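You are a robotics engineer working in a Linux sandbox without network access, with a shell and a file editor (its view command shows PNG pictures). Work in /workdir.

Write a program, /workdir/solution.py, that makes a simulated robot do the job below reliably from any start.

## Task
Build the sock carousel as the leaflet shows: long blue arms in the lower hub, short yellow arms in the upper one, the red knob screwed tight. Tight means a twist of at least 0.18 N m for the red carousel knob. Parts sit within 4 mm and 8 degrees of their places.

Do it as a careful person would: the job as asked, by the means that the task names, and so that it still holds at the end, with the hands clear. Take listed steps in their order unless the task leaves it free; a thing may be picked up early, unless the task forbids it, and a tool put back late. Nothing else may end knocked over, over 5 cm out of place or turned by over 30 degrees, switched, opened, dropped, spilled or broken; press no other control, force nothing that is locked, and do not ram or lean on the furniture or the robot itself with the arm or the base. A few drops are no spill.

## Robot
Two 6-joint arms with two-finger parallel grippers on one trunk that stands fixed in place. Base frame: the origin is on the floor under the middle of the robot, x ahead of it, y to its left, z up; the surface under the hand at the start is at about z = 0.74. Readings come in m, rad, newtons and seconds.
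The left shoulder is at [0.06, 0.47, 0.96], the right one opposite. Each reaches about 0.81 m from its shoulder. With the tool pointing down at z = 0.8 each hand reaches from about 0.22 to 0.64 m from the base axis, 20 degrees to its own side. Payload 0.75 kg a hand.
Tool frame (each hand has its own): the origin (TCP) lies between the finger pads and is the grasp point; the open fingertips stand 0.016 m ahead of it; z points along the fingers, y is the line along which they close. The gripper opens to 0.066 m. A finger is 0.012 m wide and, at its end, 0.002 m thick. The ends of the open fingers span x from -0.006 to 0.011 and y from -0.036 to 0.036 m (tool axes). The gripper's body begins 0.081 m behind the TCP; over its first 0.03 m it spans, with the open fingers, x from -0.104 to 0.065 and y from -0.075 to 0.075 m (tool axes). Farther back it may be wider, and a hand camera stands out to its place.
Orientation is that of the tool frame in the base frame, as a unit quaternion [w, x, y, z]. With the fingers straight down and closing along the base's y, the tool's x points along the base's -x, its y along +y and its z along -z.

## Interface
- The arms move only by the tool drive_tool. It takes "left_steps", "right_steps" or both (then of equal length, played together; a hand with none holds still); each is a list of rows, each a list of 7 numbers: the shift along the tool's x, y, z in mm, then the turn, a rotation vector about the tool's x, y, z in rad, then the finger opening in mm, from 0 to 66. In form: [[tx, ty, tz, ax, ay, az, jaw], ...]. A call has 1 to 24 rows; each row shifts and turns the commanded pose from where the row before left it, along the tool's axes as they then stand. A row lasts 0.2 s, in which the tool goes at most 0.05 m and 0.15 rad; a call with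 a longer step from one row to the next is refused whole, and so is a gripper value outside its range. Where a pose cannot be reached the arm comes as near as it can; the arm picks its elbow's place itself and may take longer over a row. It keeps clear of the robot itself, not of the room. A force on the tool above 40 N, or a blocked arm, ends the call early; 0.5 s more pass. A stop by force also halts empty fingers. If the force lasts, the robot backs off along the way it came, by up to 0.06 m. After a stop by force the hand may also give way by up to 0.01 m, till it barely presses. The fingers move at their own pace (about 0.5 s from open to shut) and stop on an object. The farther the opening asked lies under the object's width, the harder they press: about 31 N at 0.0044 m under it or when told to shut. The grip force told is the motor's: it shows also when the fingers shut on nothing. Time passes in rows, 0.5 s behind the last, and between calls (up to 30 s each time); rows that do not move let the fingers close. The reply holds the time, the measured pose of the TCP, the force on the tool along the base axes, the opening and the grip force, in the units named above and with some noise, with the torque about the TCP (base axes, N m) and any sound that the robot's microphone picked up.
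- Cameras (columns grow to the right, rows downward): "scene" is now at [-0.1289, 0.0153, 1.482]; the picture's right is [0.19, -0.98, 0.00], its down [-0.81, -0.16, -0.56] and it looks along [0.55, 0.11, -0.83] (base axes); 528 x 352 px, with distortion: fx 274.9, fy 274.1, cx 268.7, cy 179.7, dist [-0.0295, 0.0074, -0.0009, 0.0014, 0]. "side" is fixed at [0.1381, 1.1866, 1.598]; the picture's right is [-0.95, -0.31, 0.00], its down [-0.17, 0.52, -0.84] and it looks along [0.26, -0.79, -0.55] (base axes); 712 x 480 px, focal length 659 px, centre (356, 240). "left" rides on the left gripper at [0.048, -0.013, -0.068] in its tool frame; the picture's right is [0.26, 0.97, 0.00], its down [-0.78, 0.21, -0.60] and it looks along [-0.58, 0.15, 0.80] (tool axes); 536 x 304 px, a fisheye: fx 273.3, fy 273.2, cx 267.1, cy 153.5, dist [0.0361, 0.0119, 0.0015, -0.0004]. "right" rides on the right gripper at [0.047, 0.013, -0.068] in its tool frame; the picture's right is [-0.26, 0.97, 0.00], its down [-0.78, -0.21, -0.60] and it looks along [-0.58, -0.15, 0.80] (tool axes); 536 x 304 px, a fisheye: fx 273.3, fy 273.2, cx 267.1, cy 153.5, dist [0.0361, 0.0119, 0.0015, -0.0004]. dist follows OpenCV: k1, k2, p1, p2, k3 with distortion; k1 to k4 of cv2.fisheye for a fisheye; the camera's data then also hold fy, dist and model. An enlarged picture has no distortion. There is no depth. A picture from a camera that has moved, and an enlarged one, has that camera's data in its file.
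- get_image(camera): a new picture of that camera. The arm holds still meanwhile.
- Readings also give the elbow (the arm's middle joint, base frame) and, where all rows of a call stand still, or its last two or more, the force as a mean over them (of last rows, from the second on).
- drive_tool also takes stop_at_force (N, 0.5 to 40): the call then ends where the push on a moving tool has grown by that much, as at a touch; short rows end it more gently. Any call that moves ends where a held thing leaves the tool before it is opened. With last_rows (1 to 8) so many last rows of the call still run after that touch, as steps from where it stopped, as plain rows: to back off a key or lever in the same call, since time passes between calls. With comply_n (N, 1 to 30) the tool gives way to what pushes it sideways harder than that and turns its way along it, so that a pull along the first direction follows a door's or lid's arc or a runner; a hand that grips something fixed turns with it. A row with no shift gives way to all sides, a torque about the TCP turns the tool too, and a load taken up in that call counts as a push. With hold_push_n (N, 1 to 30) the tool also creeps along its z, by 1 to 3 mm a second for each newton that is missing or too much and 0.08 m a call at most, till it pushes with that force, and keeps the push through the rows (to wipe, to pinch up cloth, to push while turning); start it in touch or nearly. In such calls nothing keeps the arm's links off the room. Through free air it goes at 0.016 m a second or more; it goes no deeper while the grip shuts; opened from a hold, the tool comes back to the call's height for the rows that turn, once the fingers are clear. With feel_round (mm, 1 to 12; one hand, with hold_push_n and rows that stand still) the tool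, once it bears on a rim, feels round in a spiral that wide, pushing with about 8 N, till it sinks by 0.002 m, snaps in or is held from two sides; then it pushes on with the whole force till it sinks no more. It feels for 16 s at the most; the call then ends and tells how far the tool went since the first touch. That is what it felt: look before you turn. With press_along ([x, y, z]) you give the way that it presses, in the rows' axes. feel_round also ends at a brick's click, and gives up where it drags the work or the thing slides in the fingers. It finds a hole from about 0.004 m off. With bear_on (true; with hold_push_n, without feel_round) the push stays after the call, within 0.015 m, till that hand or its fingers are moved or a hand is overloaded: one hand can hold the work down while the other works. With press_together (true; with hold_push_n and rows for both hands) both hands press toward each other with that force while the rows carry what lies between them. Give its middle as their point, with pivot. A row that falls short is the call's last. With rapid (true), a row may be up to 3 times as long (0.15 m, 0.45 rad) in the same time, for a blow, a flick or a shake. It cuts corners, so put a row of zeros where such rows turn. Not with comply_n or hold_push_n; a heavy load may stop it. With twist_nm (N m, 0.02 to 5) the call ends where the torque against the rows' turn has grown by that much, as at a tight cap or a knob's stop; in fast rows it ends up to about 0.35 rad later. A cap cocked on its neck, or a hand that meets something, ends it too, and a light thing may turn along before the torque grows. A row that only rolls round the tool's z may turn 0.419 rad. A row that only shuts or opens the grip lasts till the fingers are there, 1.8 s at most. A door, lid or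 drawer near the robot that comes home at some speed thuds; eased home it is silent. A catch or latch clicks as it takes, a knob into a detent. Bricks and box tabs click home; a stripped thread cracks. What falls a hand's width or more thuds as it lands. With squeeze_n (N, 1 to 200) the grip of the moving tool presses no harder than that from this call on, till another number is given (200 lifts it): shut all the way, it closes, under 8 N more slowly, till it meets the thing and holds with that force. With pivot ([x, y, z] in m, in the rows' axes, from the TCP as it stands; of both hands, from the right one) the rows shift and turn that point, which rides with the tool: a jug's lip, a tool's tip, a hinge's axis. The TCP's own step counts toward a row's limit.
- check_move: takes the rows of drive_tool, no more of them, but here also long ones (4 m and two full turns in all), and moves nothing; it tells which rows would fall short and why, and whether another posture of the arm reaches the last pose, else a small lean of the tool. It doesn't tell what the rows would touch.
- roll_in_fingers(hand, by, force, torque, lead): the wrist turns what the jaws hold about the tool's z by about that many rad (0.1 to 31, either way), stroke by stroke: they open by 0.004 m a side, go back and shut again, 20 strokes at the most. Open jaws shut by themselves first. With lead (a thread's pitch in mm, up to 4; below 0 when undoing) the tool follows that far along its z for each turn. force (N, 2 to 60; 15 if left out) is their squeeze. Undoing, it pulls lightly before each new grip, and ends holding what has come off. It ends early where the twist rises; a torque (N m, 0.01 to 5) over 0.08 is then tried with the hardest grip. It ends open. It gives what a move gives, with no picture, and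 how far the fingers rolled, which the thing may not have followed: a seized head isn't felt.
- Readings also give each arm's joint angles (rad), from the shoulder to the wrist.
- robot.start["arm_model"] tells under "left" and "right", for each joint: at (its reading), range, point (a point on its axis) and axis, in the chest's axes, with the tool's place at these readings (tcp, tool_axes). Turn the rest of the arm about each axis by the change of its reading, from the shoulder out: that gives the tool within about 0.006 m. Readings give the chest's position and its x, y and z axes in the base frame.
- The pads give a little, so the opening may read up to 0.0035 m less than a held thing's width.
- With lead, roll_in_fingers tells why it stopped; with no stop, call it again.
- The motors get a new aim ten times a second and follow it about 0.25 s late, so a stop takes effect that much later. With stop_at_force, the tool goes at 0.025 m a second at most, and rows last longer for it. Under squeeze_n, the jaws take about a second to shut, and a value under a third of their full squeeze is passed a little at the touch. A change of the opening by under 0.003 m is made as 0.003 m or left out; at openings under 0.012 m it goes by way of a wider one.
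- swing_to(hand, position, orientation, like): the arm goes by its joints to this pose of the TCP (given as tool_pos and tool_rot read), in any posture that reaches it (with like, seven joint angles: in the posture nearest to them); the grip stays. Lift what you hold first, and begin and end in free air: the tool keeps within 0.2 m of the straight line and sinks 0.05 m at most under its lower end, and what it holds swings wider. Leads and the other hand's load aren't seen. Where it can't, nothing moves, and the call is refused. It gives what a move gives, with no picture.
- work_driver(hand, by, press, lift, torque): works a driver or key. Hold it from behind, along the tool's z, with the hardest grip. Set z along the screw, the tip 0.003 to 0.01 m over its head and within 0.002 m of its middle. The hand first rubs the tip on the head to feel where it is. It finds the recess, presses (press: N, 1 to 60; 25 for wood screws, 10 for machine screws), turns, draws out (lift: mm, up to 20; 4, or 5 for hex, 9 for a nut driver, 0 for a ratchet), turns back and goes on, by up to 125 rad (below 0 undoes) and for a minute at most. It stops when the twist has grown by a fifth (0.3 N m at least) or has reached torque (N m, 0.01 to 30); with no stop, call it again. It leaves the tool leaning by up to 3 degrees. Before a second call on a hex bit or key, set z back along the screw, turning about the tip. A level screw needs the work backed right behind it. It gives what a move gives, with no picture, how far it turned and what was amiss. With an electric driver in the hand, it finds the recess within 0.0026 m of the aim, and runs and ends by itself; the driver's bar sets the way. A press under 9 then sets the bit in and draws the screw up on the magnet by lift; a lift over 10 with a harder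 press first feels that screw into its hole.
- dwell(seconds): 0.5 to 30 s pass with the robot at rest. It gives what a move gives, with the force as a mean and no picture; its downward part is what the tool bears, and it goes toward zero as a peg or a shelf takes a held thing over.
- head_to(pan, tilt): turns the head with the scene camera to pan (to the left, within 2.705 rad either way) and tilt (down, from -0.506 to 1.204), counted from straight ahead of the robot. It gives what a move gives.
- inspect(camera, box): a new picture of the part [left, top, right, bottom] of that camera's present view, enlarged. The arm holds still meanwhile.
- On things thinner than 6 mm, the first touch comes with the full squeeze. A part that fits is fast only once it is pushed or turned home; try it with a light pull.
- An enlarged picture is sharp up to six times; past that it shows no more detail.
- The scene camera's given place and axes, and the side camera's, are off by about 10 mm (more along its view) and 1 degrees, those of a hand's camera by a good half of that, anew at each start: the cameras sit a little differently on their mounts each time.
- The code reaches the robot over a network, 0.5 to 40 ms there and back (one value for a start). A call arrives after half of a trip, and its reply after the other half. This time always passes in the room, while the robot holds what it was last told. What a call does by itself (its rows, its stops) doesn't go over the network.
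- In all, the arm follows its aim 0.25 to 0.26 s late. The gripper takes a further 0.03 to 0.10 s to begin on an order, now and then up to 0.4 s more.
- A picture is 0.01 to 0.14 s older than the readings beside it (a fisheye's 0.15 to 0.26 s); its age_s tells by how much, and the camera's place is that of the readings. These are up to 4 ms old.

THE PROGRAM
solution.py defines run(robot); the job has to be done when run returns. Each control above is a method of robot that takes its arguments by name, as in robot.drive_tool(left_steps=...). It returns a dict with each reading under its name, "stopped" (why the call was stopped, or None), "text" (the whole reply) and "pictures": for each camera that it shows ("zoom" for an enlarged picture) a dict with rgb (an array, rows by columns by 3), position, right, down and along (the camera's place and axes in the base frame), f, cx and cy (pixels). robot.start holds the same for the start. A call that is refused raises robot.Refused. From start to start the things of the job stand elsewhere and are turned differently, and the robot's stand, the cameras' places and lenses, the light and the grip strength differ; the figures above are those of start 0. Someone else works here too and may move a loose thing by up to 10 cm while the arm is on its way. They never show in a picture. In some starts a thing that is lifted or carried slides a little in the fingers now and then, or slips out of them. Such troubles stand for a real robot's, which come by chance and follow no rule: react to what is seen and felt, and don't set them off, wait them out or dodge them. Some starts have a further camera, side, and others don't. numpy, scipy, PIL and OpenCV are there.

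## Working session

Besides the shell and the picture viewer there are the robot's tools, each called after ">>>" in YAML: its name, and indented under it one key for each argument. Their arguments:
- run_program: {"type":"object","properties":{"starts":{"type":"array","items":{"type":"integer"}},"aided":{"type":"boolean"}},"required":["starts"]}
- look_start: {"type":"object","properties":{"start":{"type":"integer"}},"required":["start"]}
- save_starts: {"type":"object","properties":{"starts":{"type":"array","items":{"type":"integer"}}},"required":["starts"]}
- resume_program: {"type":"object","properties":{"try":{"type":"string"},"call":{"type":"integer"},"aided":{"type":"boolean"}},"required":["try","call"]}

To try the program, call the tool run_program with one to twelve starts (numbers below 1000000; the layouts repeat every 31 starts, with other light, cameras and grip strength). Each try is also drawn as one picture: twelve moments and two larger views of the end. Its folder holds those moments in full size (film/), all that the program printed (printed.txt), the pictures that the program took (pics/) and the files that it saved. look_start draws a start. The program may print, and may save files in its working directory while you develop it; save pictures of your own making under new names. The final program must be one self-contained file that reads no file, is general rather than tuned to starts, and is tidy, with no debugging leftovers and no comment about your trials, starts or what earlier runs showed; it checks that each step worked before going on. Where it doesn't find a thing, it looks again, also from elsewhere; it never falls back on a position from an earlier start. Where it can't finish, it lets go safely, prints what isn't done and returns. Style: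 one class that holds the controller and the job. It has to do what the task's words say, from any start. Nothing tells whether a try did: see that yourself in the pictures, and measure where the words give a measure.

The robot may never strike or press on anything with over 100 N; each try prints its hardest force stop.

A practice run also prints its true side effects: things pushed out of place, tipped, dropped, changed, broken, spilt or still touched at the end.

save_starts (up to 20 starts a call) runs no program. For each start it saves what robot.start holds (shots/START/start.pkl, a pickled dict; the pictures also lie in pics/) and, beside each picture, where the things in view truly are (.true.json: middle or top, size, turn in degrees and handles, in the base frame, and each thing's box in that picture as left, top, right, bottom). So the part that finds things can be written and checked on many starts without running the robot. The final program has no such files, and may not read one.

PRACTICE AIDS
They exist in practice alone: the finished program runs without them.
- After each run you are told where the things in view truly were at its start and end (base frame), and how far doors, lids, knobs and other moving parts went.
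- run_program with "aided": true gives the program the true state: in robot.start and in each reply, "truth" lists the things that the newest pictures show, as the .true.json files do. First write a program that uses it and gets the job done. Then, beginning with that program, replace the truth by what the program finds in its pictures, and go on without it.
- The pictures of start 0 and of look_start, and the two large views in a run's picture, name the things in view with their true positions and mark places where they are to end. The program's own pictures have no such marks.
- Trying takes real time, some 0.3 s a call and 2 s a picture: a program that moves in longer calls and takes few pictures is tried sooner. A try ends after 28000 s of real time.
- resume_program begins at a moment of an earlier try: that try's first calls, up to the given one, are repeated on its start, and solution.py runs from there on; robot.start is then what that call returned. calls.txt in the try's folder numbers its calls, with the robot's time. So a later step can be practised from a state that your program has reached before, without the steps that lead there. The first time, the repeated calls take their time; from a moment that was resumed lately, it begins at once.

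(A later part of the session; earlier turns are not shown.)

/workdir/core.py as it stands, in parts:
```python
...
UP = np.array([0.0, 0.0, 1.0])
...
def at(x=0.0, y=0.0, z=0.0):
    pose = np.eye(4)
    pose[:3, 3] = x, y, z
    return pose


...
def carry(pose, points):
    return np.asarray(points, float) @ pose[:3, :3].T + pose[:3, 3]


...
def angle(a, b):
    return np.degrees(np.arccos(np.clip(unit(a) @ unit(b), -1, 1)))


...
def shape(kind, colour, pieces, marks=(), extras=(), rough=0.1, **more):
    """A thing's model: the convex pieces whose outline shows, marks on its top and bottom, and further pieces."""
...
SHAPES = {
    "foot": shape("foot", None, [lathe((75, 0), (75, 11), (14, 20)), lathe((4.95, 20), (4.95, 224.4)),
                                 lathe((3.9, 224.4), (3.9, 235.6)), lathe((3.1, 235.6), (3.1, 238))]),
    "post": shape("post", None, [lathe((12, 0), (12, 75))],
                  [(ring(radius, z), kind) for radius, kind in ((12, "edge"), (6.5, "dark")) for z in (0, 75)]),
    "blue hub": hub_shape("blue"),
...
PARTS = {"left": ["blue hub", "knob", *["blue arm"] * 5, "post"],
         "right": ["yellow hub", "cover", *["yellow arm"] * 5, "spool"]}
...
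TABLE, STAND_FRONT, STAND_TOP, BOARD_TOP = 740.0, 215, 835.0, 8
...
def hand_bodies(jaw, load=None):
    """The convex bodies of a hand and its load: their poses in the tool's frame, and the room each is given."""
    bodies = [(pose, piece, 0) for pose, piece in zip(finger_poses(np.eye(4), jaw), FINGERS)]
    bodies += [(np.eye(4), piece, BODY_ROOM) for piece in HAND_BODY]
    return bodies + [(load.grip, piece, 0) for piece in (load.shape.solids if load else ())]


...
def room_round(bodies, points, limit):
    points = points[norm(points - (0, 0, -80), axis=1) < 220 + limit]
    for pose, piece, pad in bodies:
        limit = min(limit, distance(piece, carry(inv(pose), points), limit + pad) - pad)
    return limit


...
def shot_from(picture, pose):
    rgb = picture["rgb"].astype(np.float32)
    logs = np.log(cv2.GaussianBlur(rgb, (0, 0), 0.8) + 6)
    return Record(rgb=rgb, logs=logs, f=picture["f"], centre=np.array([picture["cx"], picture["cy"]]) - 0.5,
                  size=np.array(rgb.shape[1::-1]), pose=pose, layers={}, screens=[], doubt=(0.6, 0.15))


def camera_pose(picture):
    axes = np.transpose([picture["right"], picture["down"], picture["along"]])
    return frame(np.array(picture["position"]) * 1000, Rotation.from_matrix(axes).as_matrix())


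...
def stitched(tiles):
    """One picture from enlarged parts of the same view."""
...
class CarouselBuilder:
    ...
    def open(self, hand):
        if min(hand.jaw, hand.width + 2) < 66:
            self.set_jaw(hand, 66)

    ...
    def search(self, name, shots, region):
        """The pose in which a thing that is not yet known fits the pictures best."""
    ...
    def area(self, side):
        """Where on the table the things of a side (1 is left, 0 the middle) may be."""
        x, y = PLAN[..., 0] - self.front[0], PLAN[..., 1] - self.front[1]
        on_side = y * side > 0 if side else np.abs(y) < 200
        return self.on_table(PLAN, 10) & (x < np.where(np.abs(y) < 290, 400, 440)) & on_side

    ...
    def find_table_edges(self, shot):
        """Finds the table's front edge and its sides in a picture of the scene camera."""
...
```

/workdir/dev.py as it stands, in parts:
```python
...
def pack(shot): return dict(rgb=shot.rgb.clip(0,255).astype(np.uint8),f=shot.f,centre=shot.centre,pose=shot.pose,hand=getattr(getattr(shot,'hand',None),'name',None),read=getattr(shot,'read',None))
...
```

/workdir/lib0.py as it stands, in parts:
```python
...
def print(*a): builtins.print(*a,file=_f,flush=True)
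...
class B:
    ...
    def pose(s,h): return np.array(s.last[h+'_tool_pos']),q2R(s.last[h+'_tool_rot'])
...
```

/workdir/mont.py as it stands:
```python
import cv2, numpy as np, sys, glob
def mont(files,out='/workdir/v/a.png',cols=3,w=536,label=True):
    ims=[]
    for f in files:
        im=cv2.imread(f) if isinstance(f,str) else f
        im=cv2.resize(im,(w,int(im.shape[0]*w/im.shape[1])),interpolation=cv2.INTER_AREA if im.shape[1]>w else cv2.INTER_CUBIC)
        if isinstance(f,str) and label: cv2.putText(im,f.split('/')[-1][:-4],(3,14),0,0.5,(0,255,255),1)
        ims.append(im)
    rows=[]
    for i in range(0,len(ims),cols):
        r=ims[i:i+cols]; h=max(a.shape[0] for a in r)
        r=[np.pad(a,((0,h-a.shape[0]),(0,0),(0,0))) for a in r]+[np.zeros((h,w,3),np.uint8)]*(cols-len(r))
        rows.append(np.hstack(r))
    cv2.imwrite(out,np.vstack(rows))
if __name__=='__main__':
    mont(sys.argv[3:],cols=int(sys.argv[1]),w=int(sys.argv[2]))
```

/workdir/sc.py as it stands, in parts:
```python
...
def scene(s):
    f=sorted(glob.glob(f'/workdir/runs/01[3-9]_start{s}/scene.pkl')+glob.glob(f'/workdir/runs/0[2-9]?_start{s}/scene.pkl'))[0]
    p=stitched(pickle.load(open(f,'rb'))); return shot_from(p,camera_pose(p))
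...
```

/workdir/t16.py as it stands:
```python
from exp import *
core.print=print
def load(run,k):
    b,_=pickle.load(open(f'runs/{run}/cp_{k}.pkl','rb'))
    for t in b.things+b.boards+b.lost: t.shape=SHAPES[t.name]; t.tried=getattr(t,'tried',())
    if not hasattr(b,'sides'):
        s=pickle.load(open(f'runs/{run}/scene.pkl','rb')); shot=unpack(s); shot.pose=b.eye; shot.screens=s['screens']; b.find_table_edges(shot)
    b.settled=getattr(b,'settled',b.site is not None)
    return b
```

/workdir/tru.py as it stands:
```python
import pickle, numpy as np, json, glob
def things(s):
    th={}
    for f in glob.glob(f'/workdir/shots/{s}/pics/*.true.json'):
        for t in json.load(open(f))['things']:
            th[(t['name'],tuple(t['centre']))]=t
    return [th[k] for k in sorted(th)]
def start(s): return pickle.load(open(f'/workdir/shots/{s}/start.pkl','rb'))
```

View /workdir/runs/033_start131/film.png

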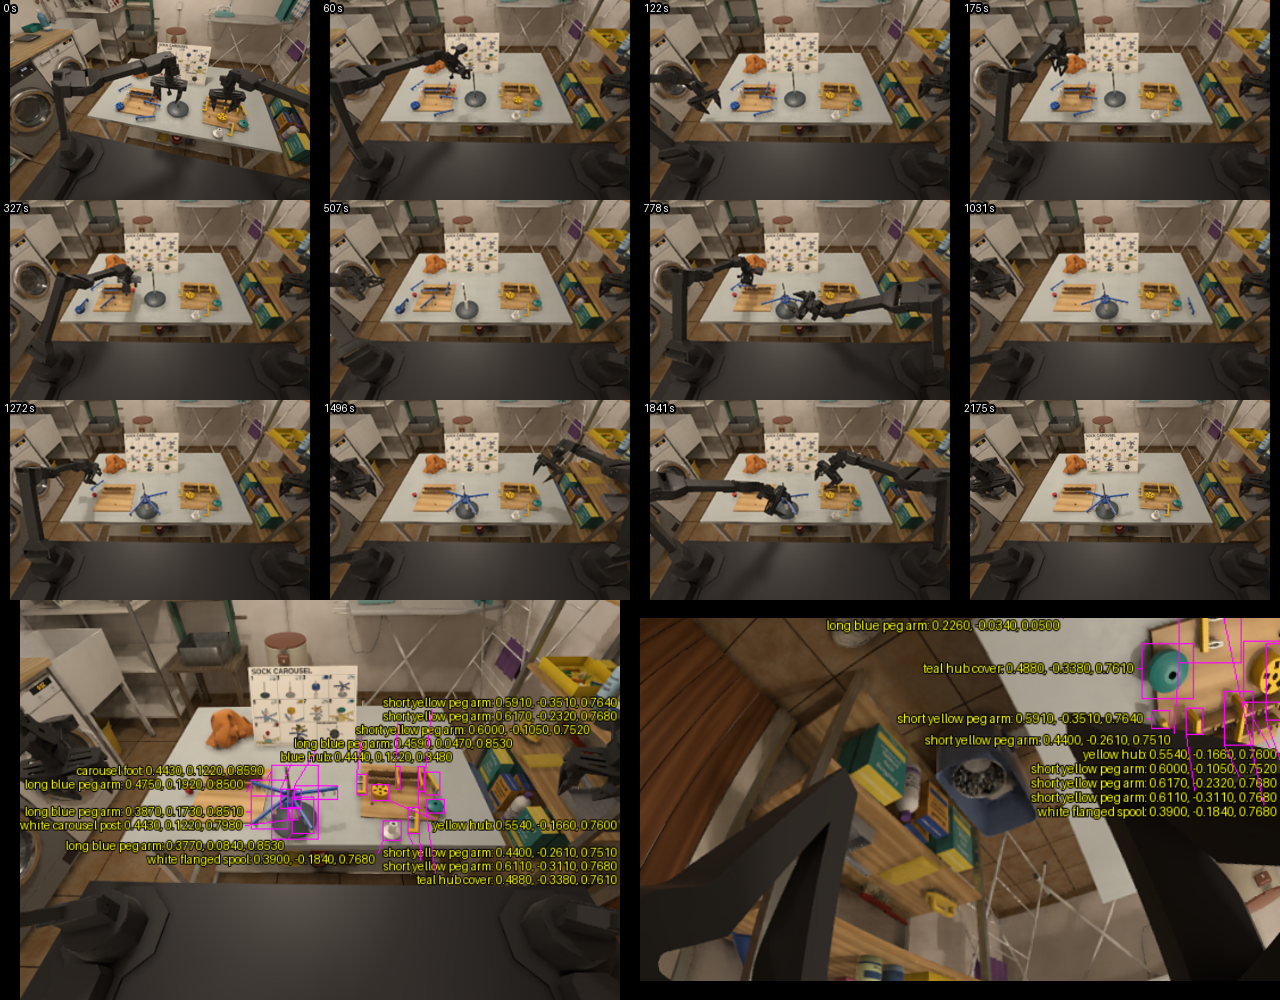

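```bash
cd /workdir && python3 - <<'EOF'
import json,glob,os
from mont import mont
d='runs/033_start131/'
calls=[l.split() for l in open(d+'calls.txt')]
ins=[(int(c[0]),float(c[1])) for c in calls if c[3]=='inspect']
pics=sorted(glob.glob(d+'pics/*_zoom.png'),key=lambda f:int(os.path.basename(f).split('_')[0]))
print(len(ins),len(pics))
sel=[]
for (n,t),f in zip(ins,pics):
    if 760<t<1260:
        j=json.load(open(f[:-3]+'json')); p=j['position']
        sel.append((f,t,p))
for f,t,p in sel:
    if p[2]<1.4: print(os.path.basename(f)[:-9],round(t),[round(x*1000) for x in p],end=' | ')
import pickle; pickle.dump(sel,open('v/sel.pkl','wb'))
EOF
```

```text
639 639
615 770 [571, 419, 902] | 631 793 [276, -255, 1017] | 652 822 [355, 272, 988] | 655 824 [376, 300, 950] | 658 827 [347, 290, 953] | 661 830 [376, 299, 951] | 665 833 [431, 302, 951] | 669 836 [432, 302, 951] | 674 845 [253, 317, 864] | 679 852 [433, 300, 947] | 682 856 [356, 292, 948] | 686 860 [338, 264, 988] | 689 862 [343, 267, 988] | 693 865 [338, 264, 990] | 696 867 [343, 267, 990] | 724 900 [289, 266, 1152] | 728 904 [460, 405, 897] | 731 906 [448, 546, 958] | 742 920 [289, 266, 1153] | 758 935 [288, 49, 809] | 765 945 [507, 139, 906] | 768 954 [484, 384, 1136] | 769 954 [484, 384, 1136] | 770 954 [484, 384, 1136] | 771 954 [484, 384, 1136] | 774 957 [517, 683, 989] | 775 957 [517, 683, 989] | 776 957 [517, 683, 989] | 777 957 [517, 683, 989] | 782 968 [498, -288, 1044] | 783 968 [498, -288, 1044] | 784 968 [498, -288, 1044] | 785 968 [498, -288, 1044] | 786 968 [498, -288, 1044] | 787 968 [498, -288, 1044] | 790 972 [526, -646, 906] | 791 972 [526, -646, 906] | 792 972 [526, -646, 906] | 793 972 [526, -646, 906] | 797 980 [519, -550, 887] | 800 984 [454, -464, 942] | 803 1011 [485, -557, 890] | 806 1014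 [446, -461, 946] | 818 1046 [284, 262, 1154] | 823 1052 [473, -421, 902] | 841 1072 [204, 194, 978] | 845 1077 [401, 269, 987] | 848 1081 [246, 262, 979] | 851 1085 [388, 294, 924] | 856 1088 [384, 293, 927] | 860 1093 [236, 248, 982] | 863 1096 [404, 269, 991] | 867 1102 [230, 241, 982] | 871 1106 [200, 187, 983] | 875 1111 [372, 264, 995] | 879 1115 [202, 192, 988] | 882 1119 [343, 270, 967] | 908 1146 [285, 261, 1152] | 912 1151 [470, -599, 887] | 915 1154 [454, -457, 947] | 920 1162 [389, -444, 836] | 933 1178 [224, 229, 978] | 937 1182 [224, 230, 978] | 942 1187 [420, 293, 941] | 951 1195 [419, 293, 940] | 957 1200 [419, 294, 939] | 965 1208 [266, 207, 989] | 970 1215 [469, -555, 886] | 973 1218 [462, -417, 946] | 984 1234 [284, 257, 1152] | 998 1245 [470, 208, 897] | 1002 1250 [578, 57, 930] | 1005 1260 [484, 383, 1135] | 1006 1260 [484, 383, 1135] | 1007 1260 [484, 383, 1135] | 1008 1260 [484, 383, 1135] | 
```

```bash
cd /workdir/runs/033_start131/pics && python3 ../../../mont.py 5 300 $(for n in 915 920 933 937 942 951 957 965 970 973 984 998 1002; do echo ${n}_zoom.png; done) $(ls | grep -E "^(9[78][0-9]|99[0-9])_zoom.png" | grep -vE "^(970|973|984|998)" | head -7); awk '$2>1195 && $2<1252' ../calls.txt | awk '{printf "%s:%s:%s ",$1,$2,substr($4,1,5)}'; cd /workdir; sed -n '/    def enter/,/    def leave_in_place/p' core.py
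```

```text
894:1195.1:dwell 895:1195.1:inspe 896:1196.2:drive 897:1196.9:drive 898:1197.7:drive 899:1198.8:drive 900:1199.8:dwell 901:1199.8:inspe 902:1201.5:drive 903:1202.7:drive 904:1204.5:drive 905:1206.0:swing 906:1207.4:swing 907:1208.4:dwell 908:1208.5:inspe 909:1210.0:drive 910:1212.4:swing 911:1214.0:swing 912:1215.0:dwell 913:1215.0:inspe 914:1216.5:swing 915:1217.5:dwell 916:1217.5:inspe 917:1225.3:swing 918:1226.0:swing 919:1227.8:swing 920:1229.8:swing 921:1230.9:dwell 922:1230.9:inspe 923:1230.9:inspe 924:1231.0:inspe 925:1232.8:swing 926:1233.8:dwell 927:1233.8:inspe 928:1233.8:inspe 929:1237.0:swing 930:1238.0:dwell 931:1238.0:inspe 932:1238.0:inspe 933:1238.0:inspe 934:1238.1:inspe 935:1238.1:inspe 936:1238.1:inspe 937:1238.2:inspe 938:1238.2:inspe 939:1244.2:swing 940:1245.2:dwell 941:1245.2:inspe 942:1247.2:swing 943:1248.8:swing 944:1249.8:dwell 945:1249.8:inspe     def enter(self, hand, task):
        """Takes the held part to the work and so far into its place that it cannot get out sideways."""
        part = hand.held
        self.descend(hand, task.way.q)
        part.task = task
        for side in 1, -1.5, 0.6:
            if self.align(hand, task, side * task.side) and task.start(part.pose[2, 3] - task.goal()[2, 3]):
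                return
            self.lift_clear(hand)
            self.measure_grip(hand)
        raise RuntimeError("the %s does not go in" % part.name)

    def lift_clear(self, hand):
        """Lifts the held part out of the place that it was meant for."""
        below = (hand.held.task.goal() - hand.held.pose)[2, 3]
        goals = [at(z=max(below + room, 3)) @ hand.pose for room in (25, 18, 10)]
        self.glide(hand, next((goal for goal in goals if self.line(hand, hand.q, goal, 8)), goals[-1]), 8, False)

    def height_of(self, part, task, shot):
        """How far above its place a picture shows a part, or None; brings the turn of a hub up to date."""
        base, place, arm = task.base, task.place(), part.shape.kind == "arm"
        turns = range(-8, 9, 4) if arm else range(-36, 36, 6) if part.shape.kind == "hub" else (0,)
        spins = [base.pose @ rz(turn) @ inv(base.pose) for turn in turns]
        pair = seen, below = Record(shape=part.shape, pose=place), Record(shape=base.shape, pose=base.pose)
        shot.doubt, shot.screens = (3, 0.3), shot.screens + self.built(base, part)
        register(pair, [[at(z=z) @ spin @ place, spin @ base.pose if arm else base.pose]
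                        for spin in spins for z in (0, 5, 10)], [shot])
        fit(pair, [spread((0.1, 0.1, 3), (1, 1, 3)), spread(0.05, (0.2, 0.2, 3))], [shot], (10, 7, 5, 3, 2))
        if min(seen.match, below.match + 0.15) < 0.5:
            return None
        part.pose = placed(seen.pose, place[:3, 3])
        base.pose = placed(below.pose, base.pose[:3, 3])
        return (seen.pose - place)[2, 3] - (below.pose - base.pose)[2, 3]

    def confirm(self, part):
        """Looks whether a part is in the place it was meant for, and how far it stands proud of it."""
        task = part.task
        base, viewer, place = task.base, self.other(task.hand), task.place()
        points = np.vstack([carry(place, part.shape.key), carry(base.pose, base.shape.key)])
        points = points[points[:, 2] < place[2, 3] + part.shape.height + 1]
        for hand, rise in (viewer, 28), (task.hand, 35), (viewer, 50):
            self.open(hand)
            bearing = heading(hand.shoulder - base.pose[:3, 3]) + self.daring * self.random.normal()
            shot = self.look(hand, points, 220, bearing, rise, 15,
                             screens=self.screens(self.other(hand)) + self.built(base, part))
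            height = shot and self.height_of(part, task, shot)
            if height is not None and -4 < height < task.leeway:
                self.count_fitted(part, height if part.shape.kind in ("arm", "knob") else 0)
                return True
        return False

    def count_fitted(self, part, proud):
        part.fitted, part.proud = True, max(proud, 0)
        if part.shape.kind == "arm":
            part.task.base.arms[part.task.way.slot] = part
        self.restack(part.task.base)

    def leave_in_place(self, hand):
```

View /workdir/v/a.png

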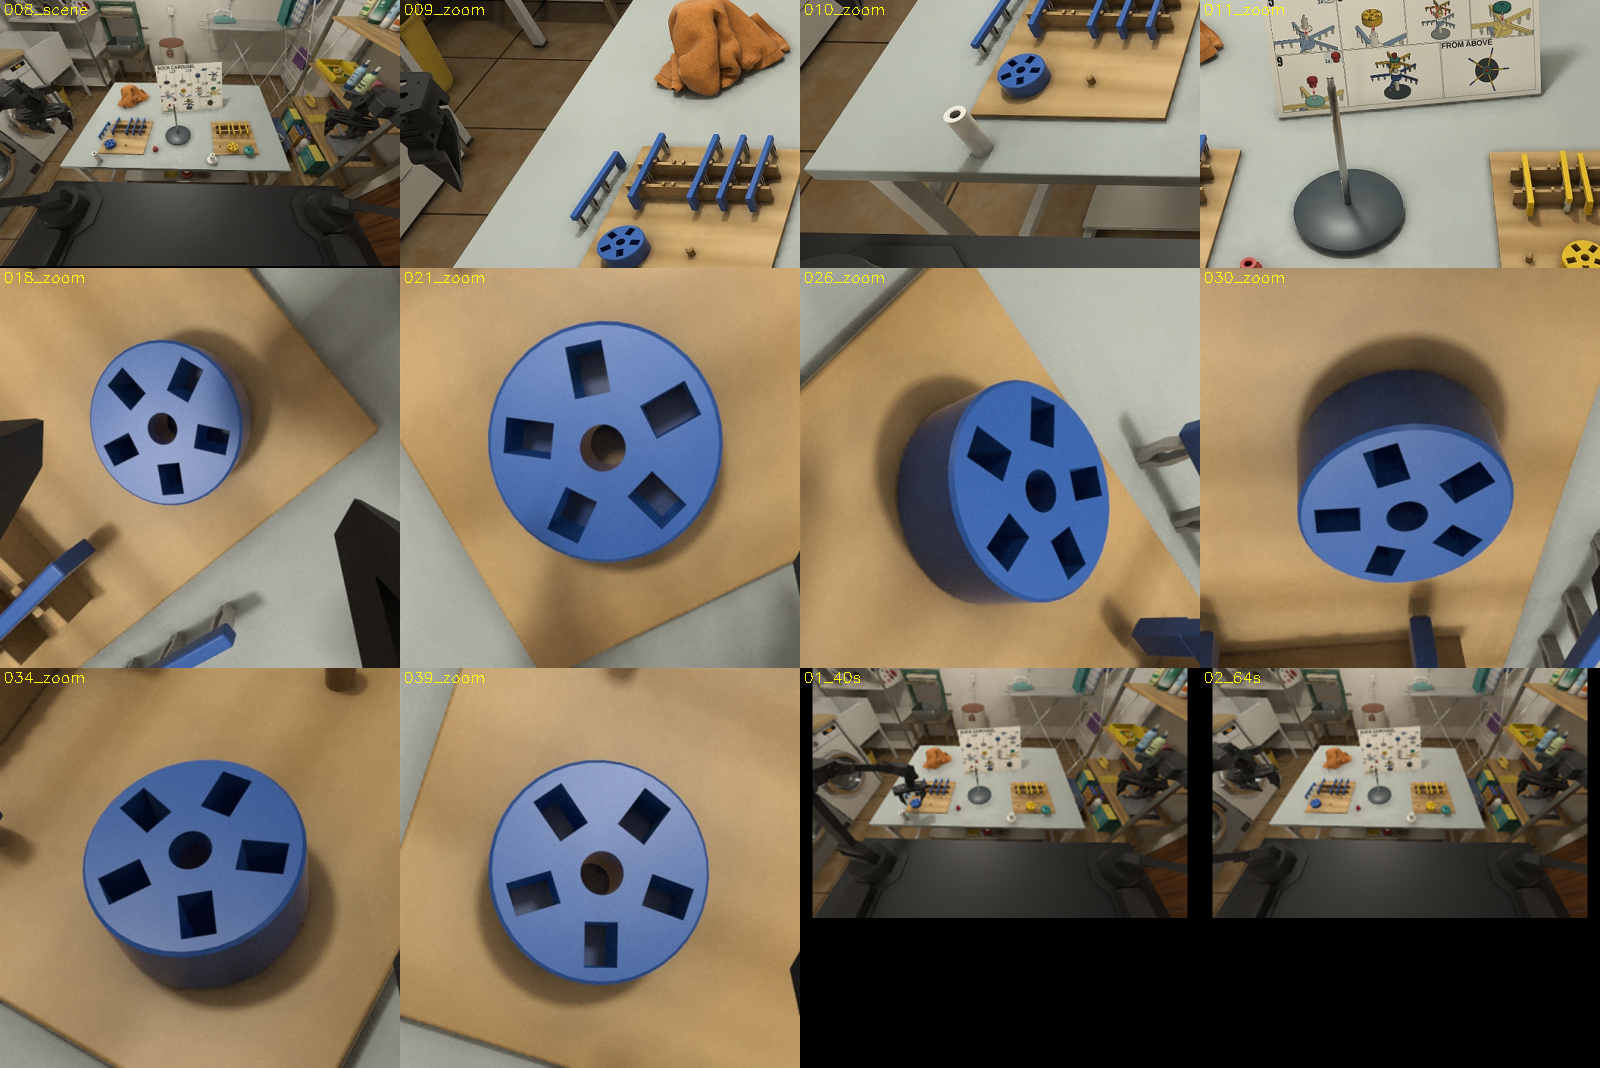

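```bash
cd /workdir && python3 - <<'EOF'
import json,glob,os
from mont import mont
d='runs/033_start131/'
calls=[l.split() for l in open(d+'calls.txt')]
ins=[(int(c[0]),float(c[1])) for c in calls if c[3]=='inspect']
pics=sorted(glob.glob(d+'pics/*_zoom.png'),key=lambda f:int(os.path.basename(f).split('_')[0]))
sel=[]
for (n,t),f in zip(ins,pics):
    if 560<t<950:
        p=json.load(open(f[:-3]+'json'))['position']; sel.append((f,t,p))
        if t<770 or p[2]>1.4: print(os.path.basename(f)[:-9],round(t),[round(x*1000) for x in p] if p[2]<1.4 else 'scene',end=' | ')
keep=[f for f,t,p in sel if int(os.path.basename(f)[:-9]) in (615,631,652,665,674,682,696,724,728,731,742,758,765) or p[2]>1.4 and t<925]
mont(keep,cols=6,w=260)
EOF
```

```text
457 560 [440, -71, 1021] | 462 565 [259, 50, 1027] | 485 593 [327, -43, 914] | 489 597 [622, 417, 900] | 492 600 [619, 271, 968] | 496 607 [577, 256, 884] | 514 630 [443, -149, 932] | 517 632 [443, -148, 932] | 523 640 [211, 4, 930] | 529 646 [212, 5, 930] | 534 650 [212, 6, 930] | 542 660 [322, -98, 962] | 549 667 [302, 201, 980] | 553 672 [413, 265, 900] | 556 674 [476, 393, 963] | 560 682 [519, 373, 906] | 571 694 [298, -32, 983] | 575 698 [298, -31, 984] | 580 703 [192, 140, 929] | 588 710 [192, 140, 930] | 594 715 [192, 141, 930] | 602 725 [333, 25, 1002] | 607 737 [478, 392, 921] | 611 740 [591, 385, 960] | 719 896 scene | 720 897 scene | 721 897 scene | 725 900 scene | 737 918 scene | 738 918 scene | 739 918 scene | 743 921 scene | 746 924 scene | 747 924 scene | 748 924 scene | 749 924 scene | 750 925 scene | 751 925 scene | 752 925 scene | 753 925 scene | 
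```

View /workdir/v/a.png

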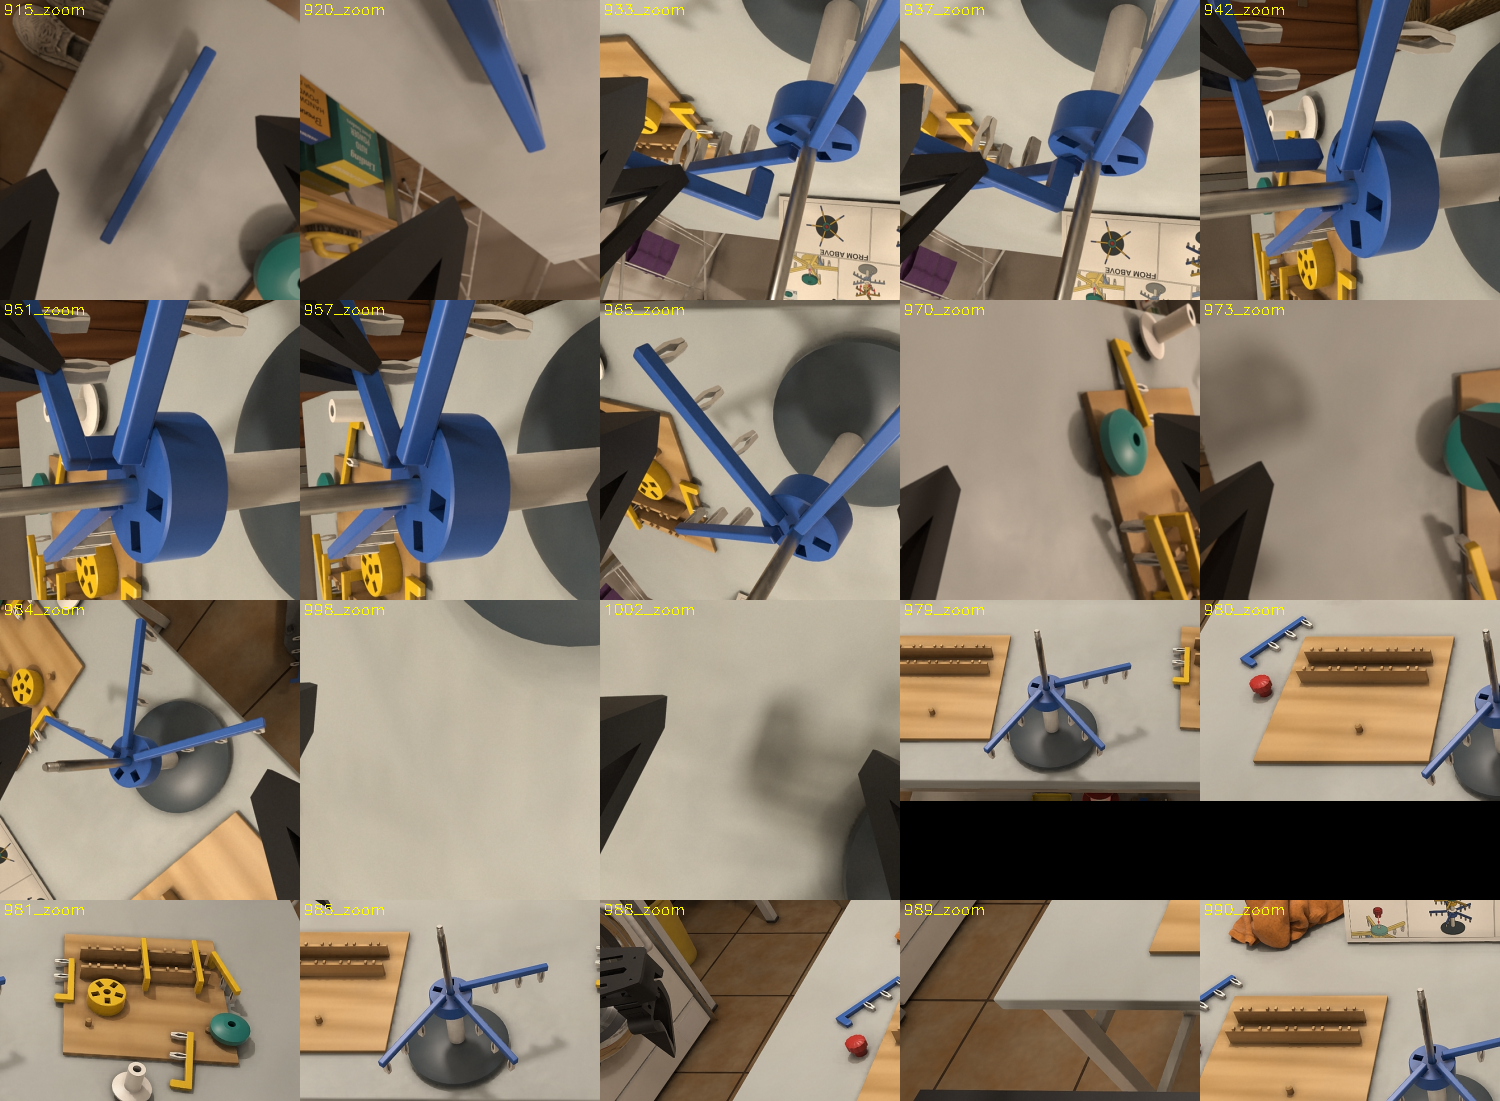

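```bash
cd /workdir && python3 - <<'EOF'
import json,glob,os,cv2
from mont import mont
d='runs/033_start131/'
calls=[l.split() for l in open(d+'calls.txt')]
ins=[(int(c[0]),float(c[1])) for c in calls if c[3]=='inspect']
pics=sorted(glob.glob(d+'pics/*_zoom.png'),key=lambda f:int(os.path.basename(f).split('_')[0]))
keep=[]
for (n,t),f in zip(ins,pics):
    p=json.load(open(f[:-3]+'json'))['position']
    if 440<t<562:
        print(os.path.basename(f)[:-9],round(t),[round(x*1000) for x in p] if p[2]<1.4 else 'scene',end=' | '); keep.append(f)
ims=[cv2.imread(f)[110:270,90:400] for f in sorted(glob.glob(d+'film/*.png'))[4:7]]
mont(ims+keep[-15:],cols=6,w=260)
EOF
```

```text
347 442 [253, -45, 1035] | 375 478 [298, -95, 929] | 382 484 [348, 477, 862] | 386 489 [454, 476, 912] | 393 501 scene | 394 501 scene | 395 501 scene | 396 501 scene | 397 501 scene | 398 501 scene | 399 501 scene | 400 501 scene | 401 501 scene | 402 501 scene | 403 501 scene | 406 505 [484, 383, 1134] | 407 505 [484, 383, 1134] | 408 505 [484, 383, 1134] | 409 505 [484, 383, 1134] | 413 508 [518, 683, 989] | 414 508 [518, 683, 989] | 415 508 [518, 683, 989] | 416 508 [518, 683, 989] | 420 514 [291, 530, 881] | 424 518 [424, 560, 902] | 427 522 [287, 557, 883] | 430 525 [425, 560, 904] | 437 540 [348, 539, 814] | 446 549 [348, 541, 816] | 454 558 [440, -72, 1021] | 457 560 [440, -71, 1021] | 
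```

View /workdir/v/a.png

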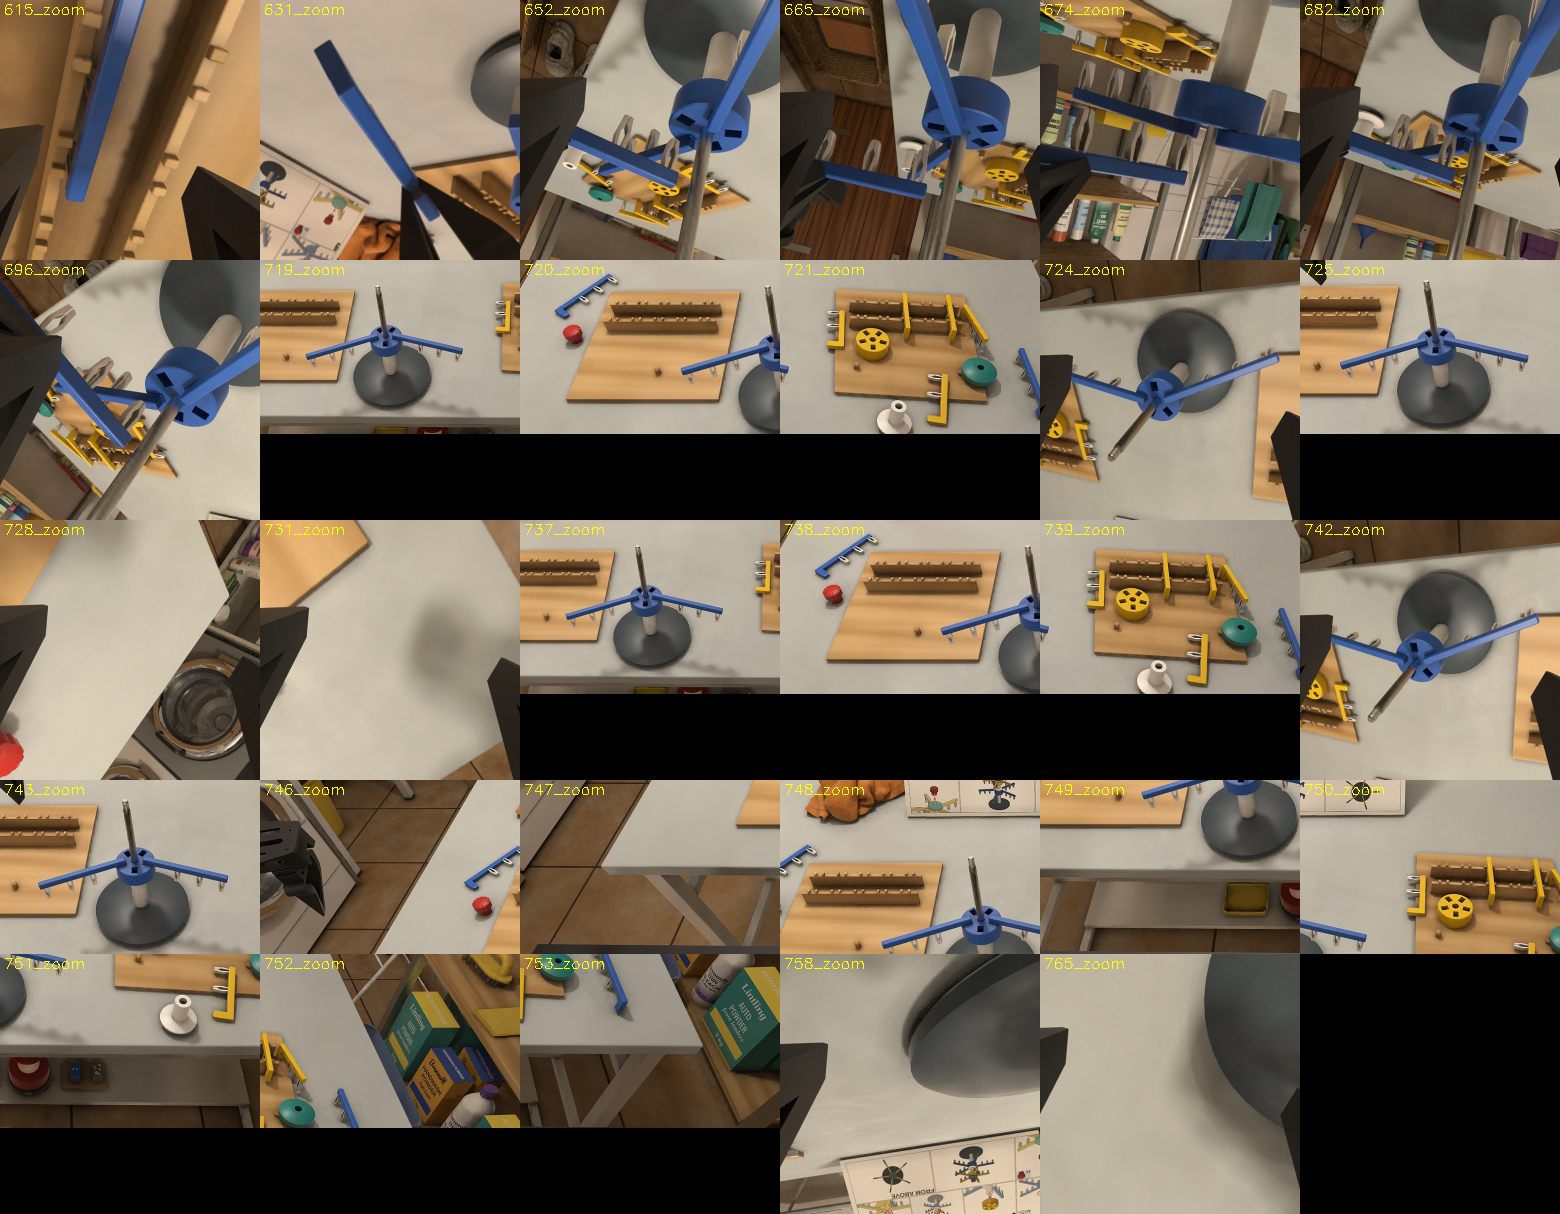

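```bash
cd /workdir && cat > y1.py <<'EOF'
from t16 import *
import json
def pic(f):
    j=json.load(open(f+'.json')); j['rgb']=cv2.imread(f+'.png')[...,::-1]; return j
d='runs/033_start106/pics/'
b=load('027_start75',0); b.things=[]; b.boards=[]; b.sag=0
b.eye=camera_pose(pic(d+'008_scene'))
shot=shot_from(stitched([pic(d+'%03d_zoom'%k) for k in range(9,15)]),b.eye); shot.screens=pickle.load(open('runs/027_start75/scene.pkl','rb'))['screens']; shot.doubt=(1,0.05)
pickle.dump(pack(shot)|dict(screens=shot.screens),open('runs/033_start106/scene.pkl','wb'))
b.front=np.array([300.0,0,TABLE]); b.sides=np.array([-580.0,580])
b.boards=[b.search(h.name+' board',[shot],b.area(h.side)) for h in b.hands]; b.find_table_edges(shot); print(b.front,b.sides)
b.things=[b.search('foot',[shot],b.area(0))]
for n in PARTS['left']: b.things.append(b.search(n,[shot],b.area(1))); t=b.things[-1]; print(n,carry(t.pose,t.shape.middle).round(),'%.2f tilt %.0f'%(t.match,angle(t.pose[:3,2],UP)))
post=carry(at(335,516,740),SHAPES['post'].points)
for k in 18,21,26,30,34,39:
    tool=camera_pose(pic(d+'%03d_zoom'%k))@inv(b.left.nominal); print(k,tool[:3,3].round(),'room to post %.0f'%room_round(hand_bodies(66),carry(inv(tool),post),200))
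EOF
OMP_NUM_THREADS=1 python3 y1.py; python3 - <<'EOF'
import tru
print([ (s,round(t['tilt'])) for s in range(31) for t in tru.things(s) if 'post' in t['name'] and t['tilt']>5], [ (s,round(t['tilt'])) for s in range(31) for t in tru.things(s) if 'spool' in t['name'] and t['tilt']>5], sum('post' in t['name'] for s in range(31) for t in tru.things(s)))
EOF
```

```text
[296.   139.37 740.  ] [-444.    759.37]
blue hub [436. 524. 759.] 0.96 tilt 1
knob [407. 264. 756.] 0.95 tilt 179
blue arm [565. 369. 767.] 1.00 tilt 3
blue arm [565. 410. 767.] 1.00 tilt 3
blue arm [569. 532. 767.] 1.00 tilt 4
blue arm [566. 450. 768.] 1.00 tilt 3
blue arm [542. 599. 756.] 1.00 tilt 1
post [307. 583. 755.] 0.41 tilt 85
18 [416. 529. 845.] room to post 54
21 [420. 498. 848.] room to post 52
26 [408. 426. 821.] room to post 66
30 [382. 476. 841.] room to post 40
34 [380. 539. 825.] room to post -1
39 [404. 487. 855.] room to post 54
[(18, 90)] [] 31
```

```bash
cd /workdir && cat > y2.py <<'EOF'
from t16 import *
import glob
for f in sorted(glob.glob('runs/02[789]*/cp_0.pkl')+glob.glob('runs/03*/cp_0.pkl')):
    b=load(f.split('/')[1],0); out=[]
    for part in b.things:
        if part.shape.kind in('arm','foot'): continue
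        own=carry(part.pose,part.shape.points); tree=cKDTree(own[:,:2])
        for o in b.things:
            if o is part or o.fitted: continue
            p=carry(o.pose,o.shape.points); a,n=tree.query(p[:,:2])
            if (a<4).any(): out.append('%s<%s n%d/%d dz%.0f'%(part.name,o.name,(a<4).sum(),(a<2).sum(),np.mean((p[:,2]-own[n,2])[a<4])))
    out and print(f.split('/')[1],out)
EOF
OMP_NUM_THREADS=1 python3 y2.py; sed -n '/    def examine(/,/^    # ---/p' core.py; sed -n '/^def right_way_round/,/^def plan_view/p' core.py | head -30
```

```text
028_start73 ['cover<yellow arm n3/0 dz-5']
029_start82 ['post<blue arm n106/69 dz-24']
030_start80 ['cover<spool n528/449 dz-1', 'spool<cover n392/336 dz-0']
030_start84 ['yellow hub<spool n478/384 dz17', 'spool<yellow hub n342/248 dz-29']
030_start92 ['cover<yellow arm n18/3 dz-7']
    def examine(self, thing):
        """Finds a loose part afresh in two close pictures; False if it is no longer there."""
        middle, points = carry(thing.pose, thing.shape.middle), carry(thing.pose, thing.shape.key)
        hand = self.nearest_first(thing)[0]
        home, span = heading(hand.shoulder - middle), 110 + 1.2 * thing.shape.radius
        side = home + wrap(heading(thing.pose[:3, 0]) + 90 - home, 180) if thing.shape.kind == "arm" else home
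        screens = screens_of([other for other in self.things + self.boards if other is not thing])
        self.open(hand)
        shots = [self.look(hand, points, span, bearing + self.daring * self.random.normal(), rise, 25, screens=screens)
                 for bearing, rise in ((side, 42), (home, 88))]
        shots = [shot for shot in shots if shot]
        self.things.remove(thing)
        self.sag = 0
        found = self.search(thing.name, shots, norm(PLAN[..., :2] - middle[:2], axis=2) < 30) if shots else None
        self.things.append(thing)
        thing.match = found.match if found else 0
        there = thing.match > max(0.55, 0 if thing.shape.colour else 0.75 - self.daring / 100)
        if there:
            thing.pose = found.pose
        return there

    def views_of_table(self):
        """Sets of pictures that together show the whole table, with the region that each is good for."""
        yield [self.overview(TABLE_VIEW)], self.area(1) | self.area(0) | self.area(-1)
        for hand, y in (self.left, 330), (self.right, -330), (self.left, 110), (self.right, -110):
            middle = self.front + (170, y, 0)
            shots = self.wide_views(hand, block((-150, 150), (-130, 130), (0,)) + middle)
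            self.park(hand)
            if shots:
                yield shots, (np.abs(PLAN - middle)[..., :2] < 190).all(-1) & self.on_table(PLAN, 10)

    def found_on_table(self, thing):
        """Looks all over the table for a lost part."""
        for hand in self.hands:
            self.park(hand)
        for shots, region in self.views_of_table():
            found = self.search(thing.name, shots, region)
            if found.match > 0.5:
                thing.pose = found.pose
                self.things.append(thing)
                there = self.examine(thing)
                self.things.remove(thing)
                if there:
                    return True
        return False

    def find_again(self, thing):
        """Looks for a lost part in the place it was being fitted to, then all over the table, then there again."""
        if not (thing.task and self.confirm(thing)):
            if self.found_on_table(thing):
                thing.task = None
            elif not (thing.task and self.confirm(thing)):
                raise RuntimeError("the %s is nowhere to be seen" % thing.name)
        self.lost.remove(thing)
        self.things.append(thing)
        if thing.fitted:
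            self.restack(self.foot)

    # ------------------------------------------------------------------------ taking and leaving
def right_way_round(thing, shots):
    """Of all ways in which a thing can fill about the same room, the one that the pictures bear out best."""
    if thing.shape.kind == "knob":
        middle = at(*thing.shape.middle)
        poses = thing.pose, thing.pose @ middle @ rx(180) @ inv(middle)
        return max((refitted(thing, pose, shots) for pose in poses), key=lambda trial: trial.merit)
    if thing.shape.kind == "arm":
        poses = [same_bar(thing, turn, roll) for turn, roll in itertools.product((0, 180), (0, 90, 180, 270))]
        best = max((refitted(thing, pose, shots) for pose in poses), key=lambda trial: trial.merit)
        rolled = [refitted(best, same_bar(best, 0, roll), shots) for roll in (-20, -10, 10, 20)]
        return max([best, *rolled], key=lambda trial: trial.match + 0.03 * (trial is best))
    return thing


def plan_view(shots, masks, name, z, pale=False):
```

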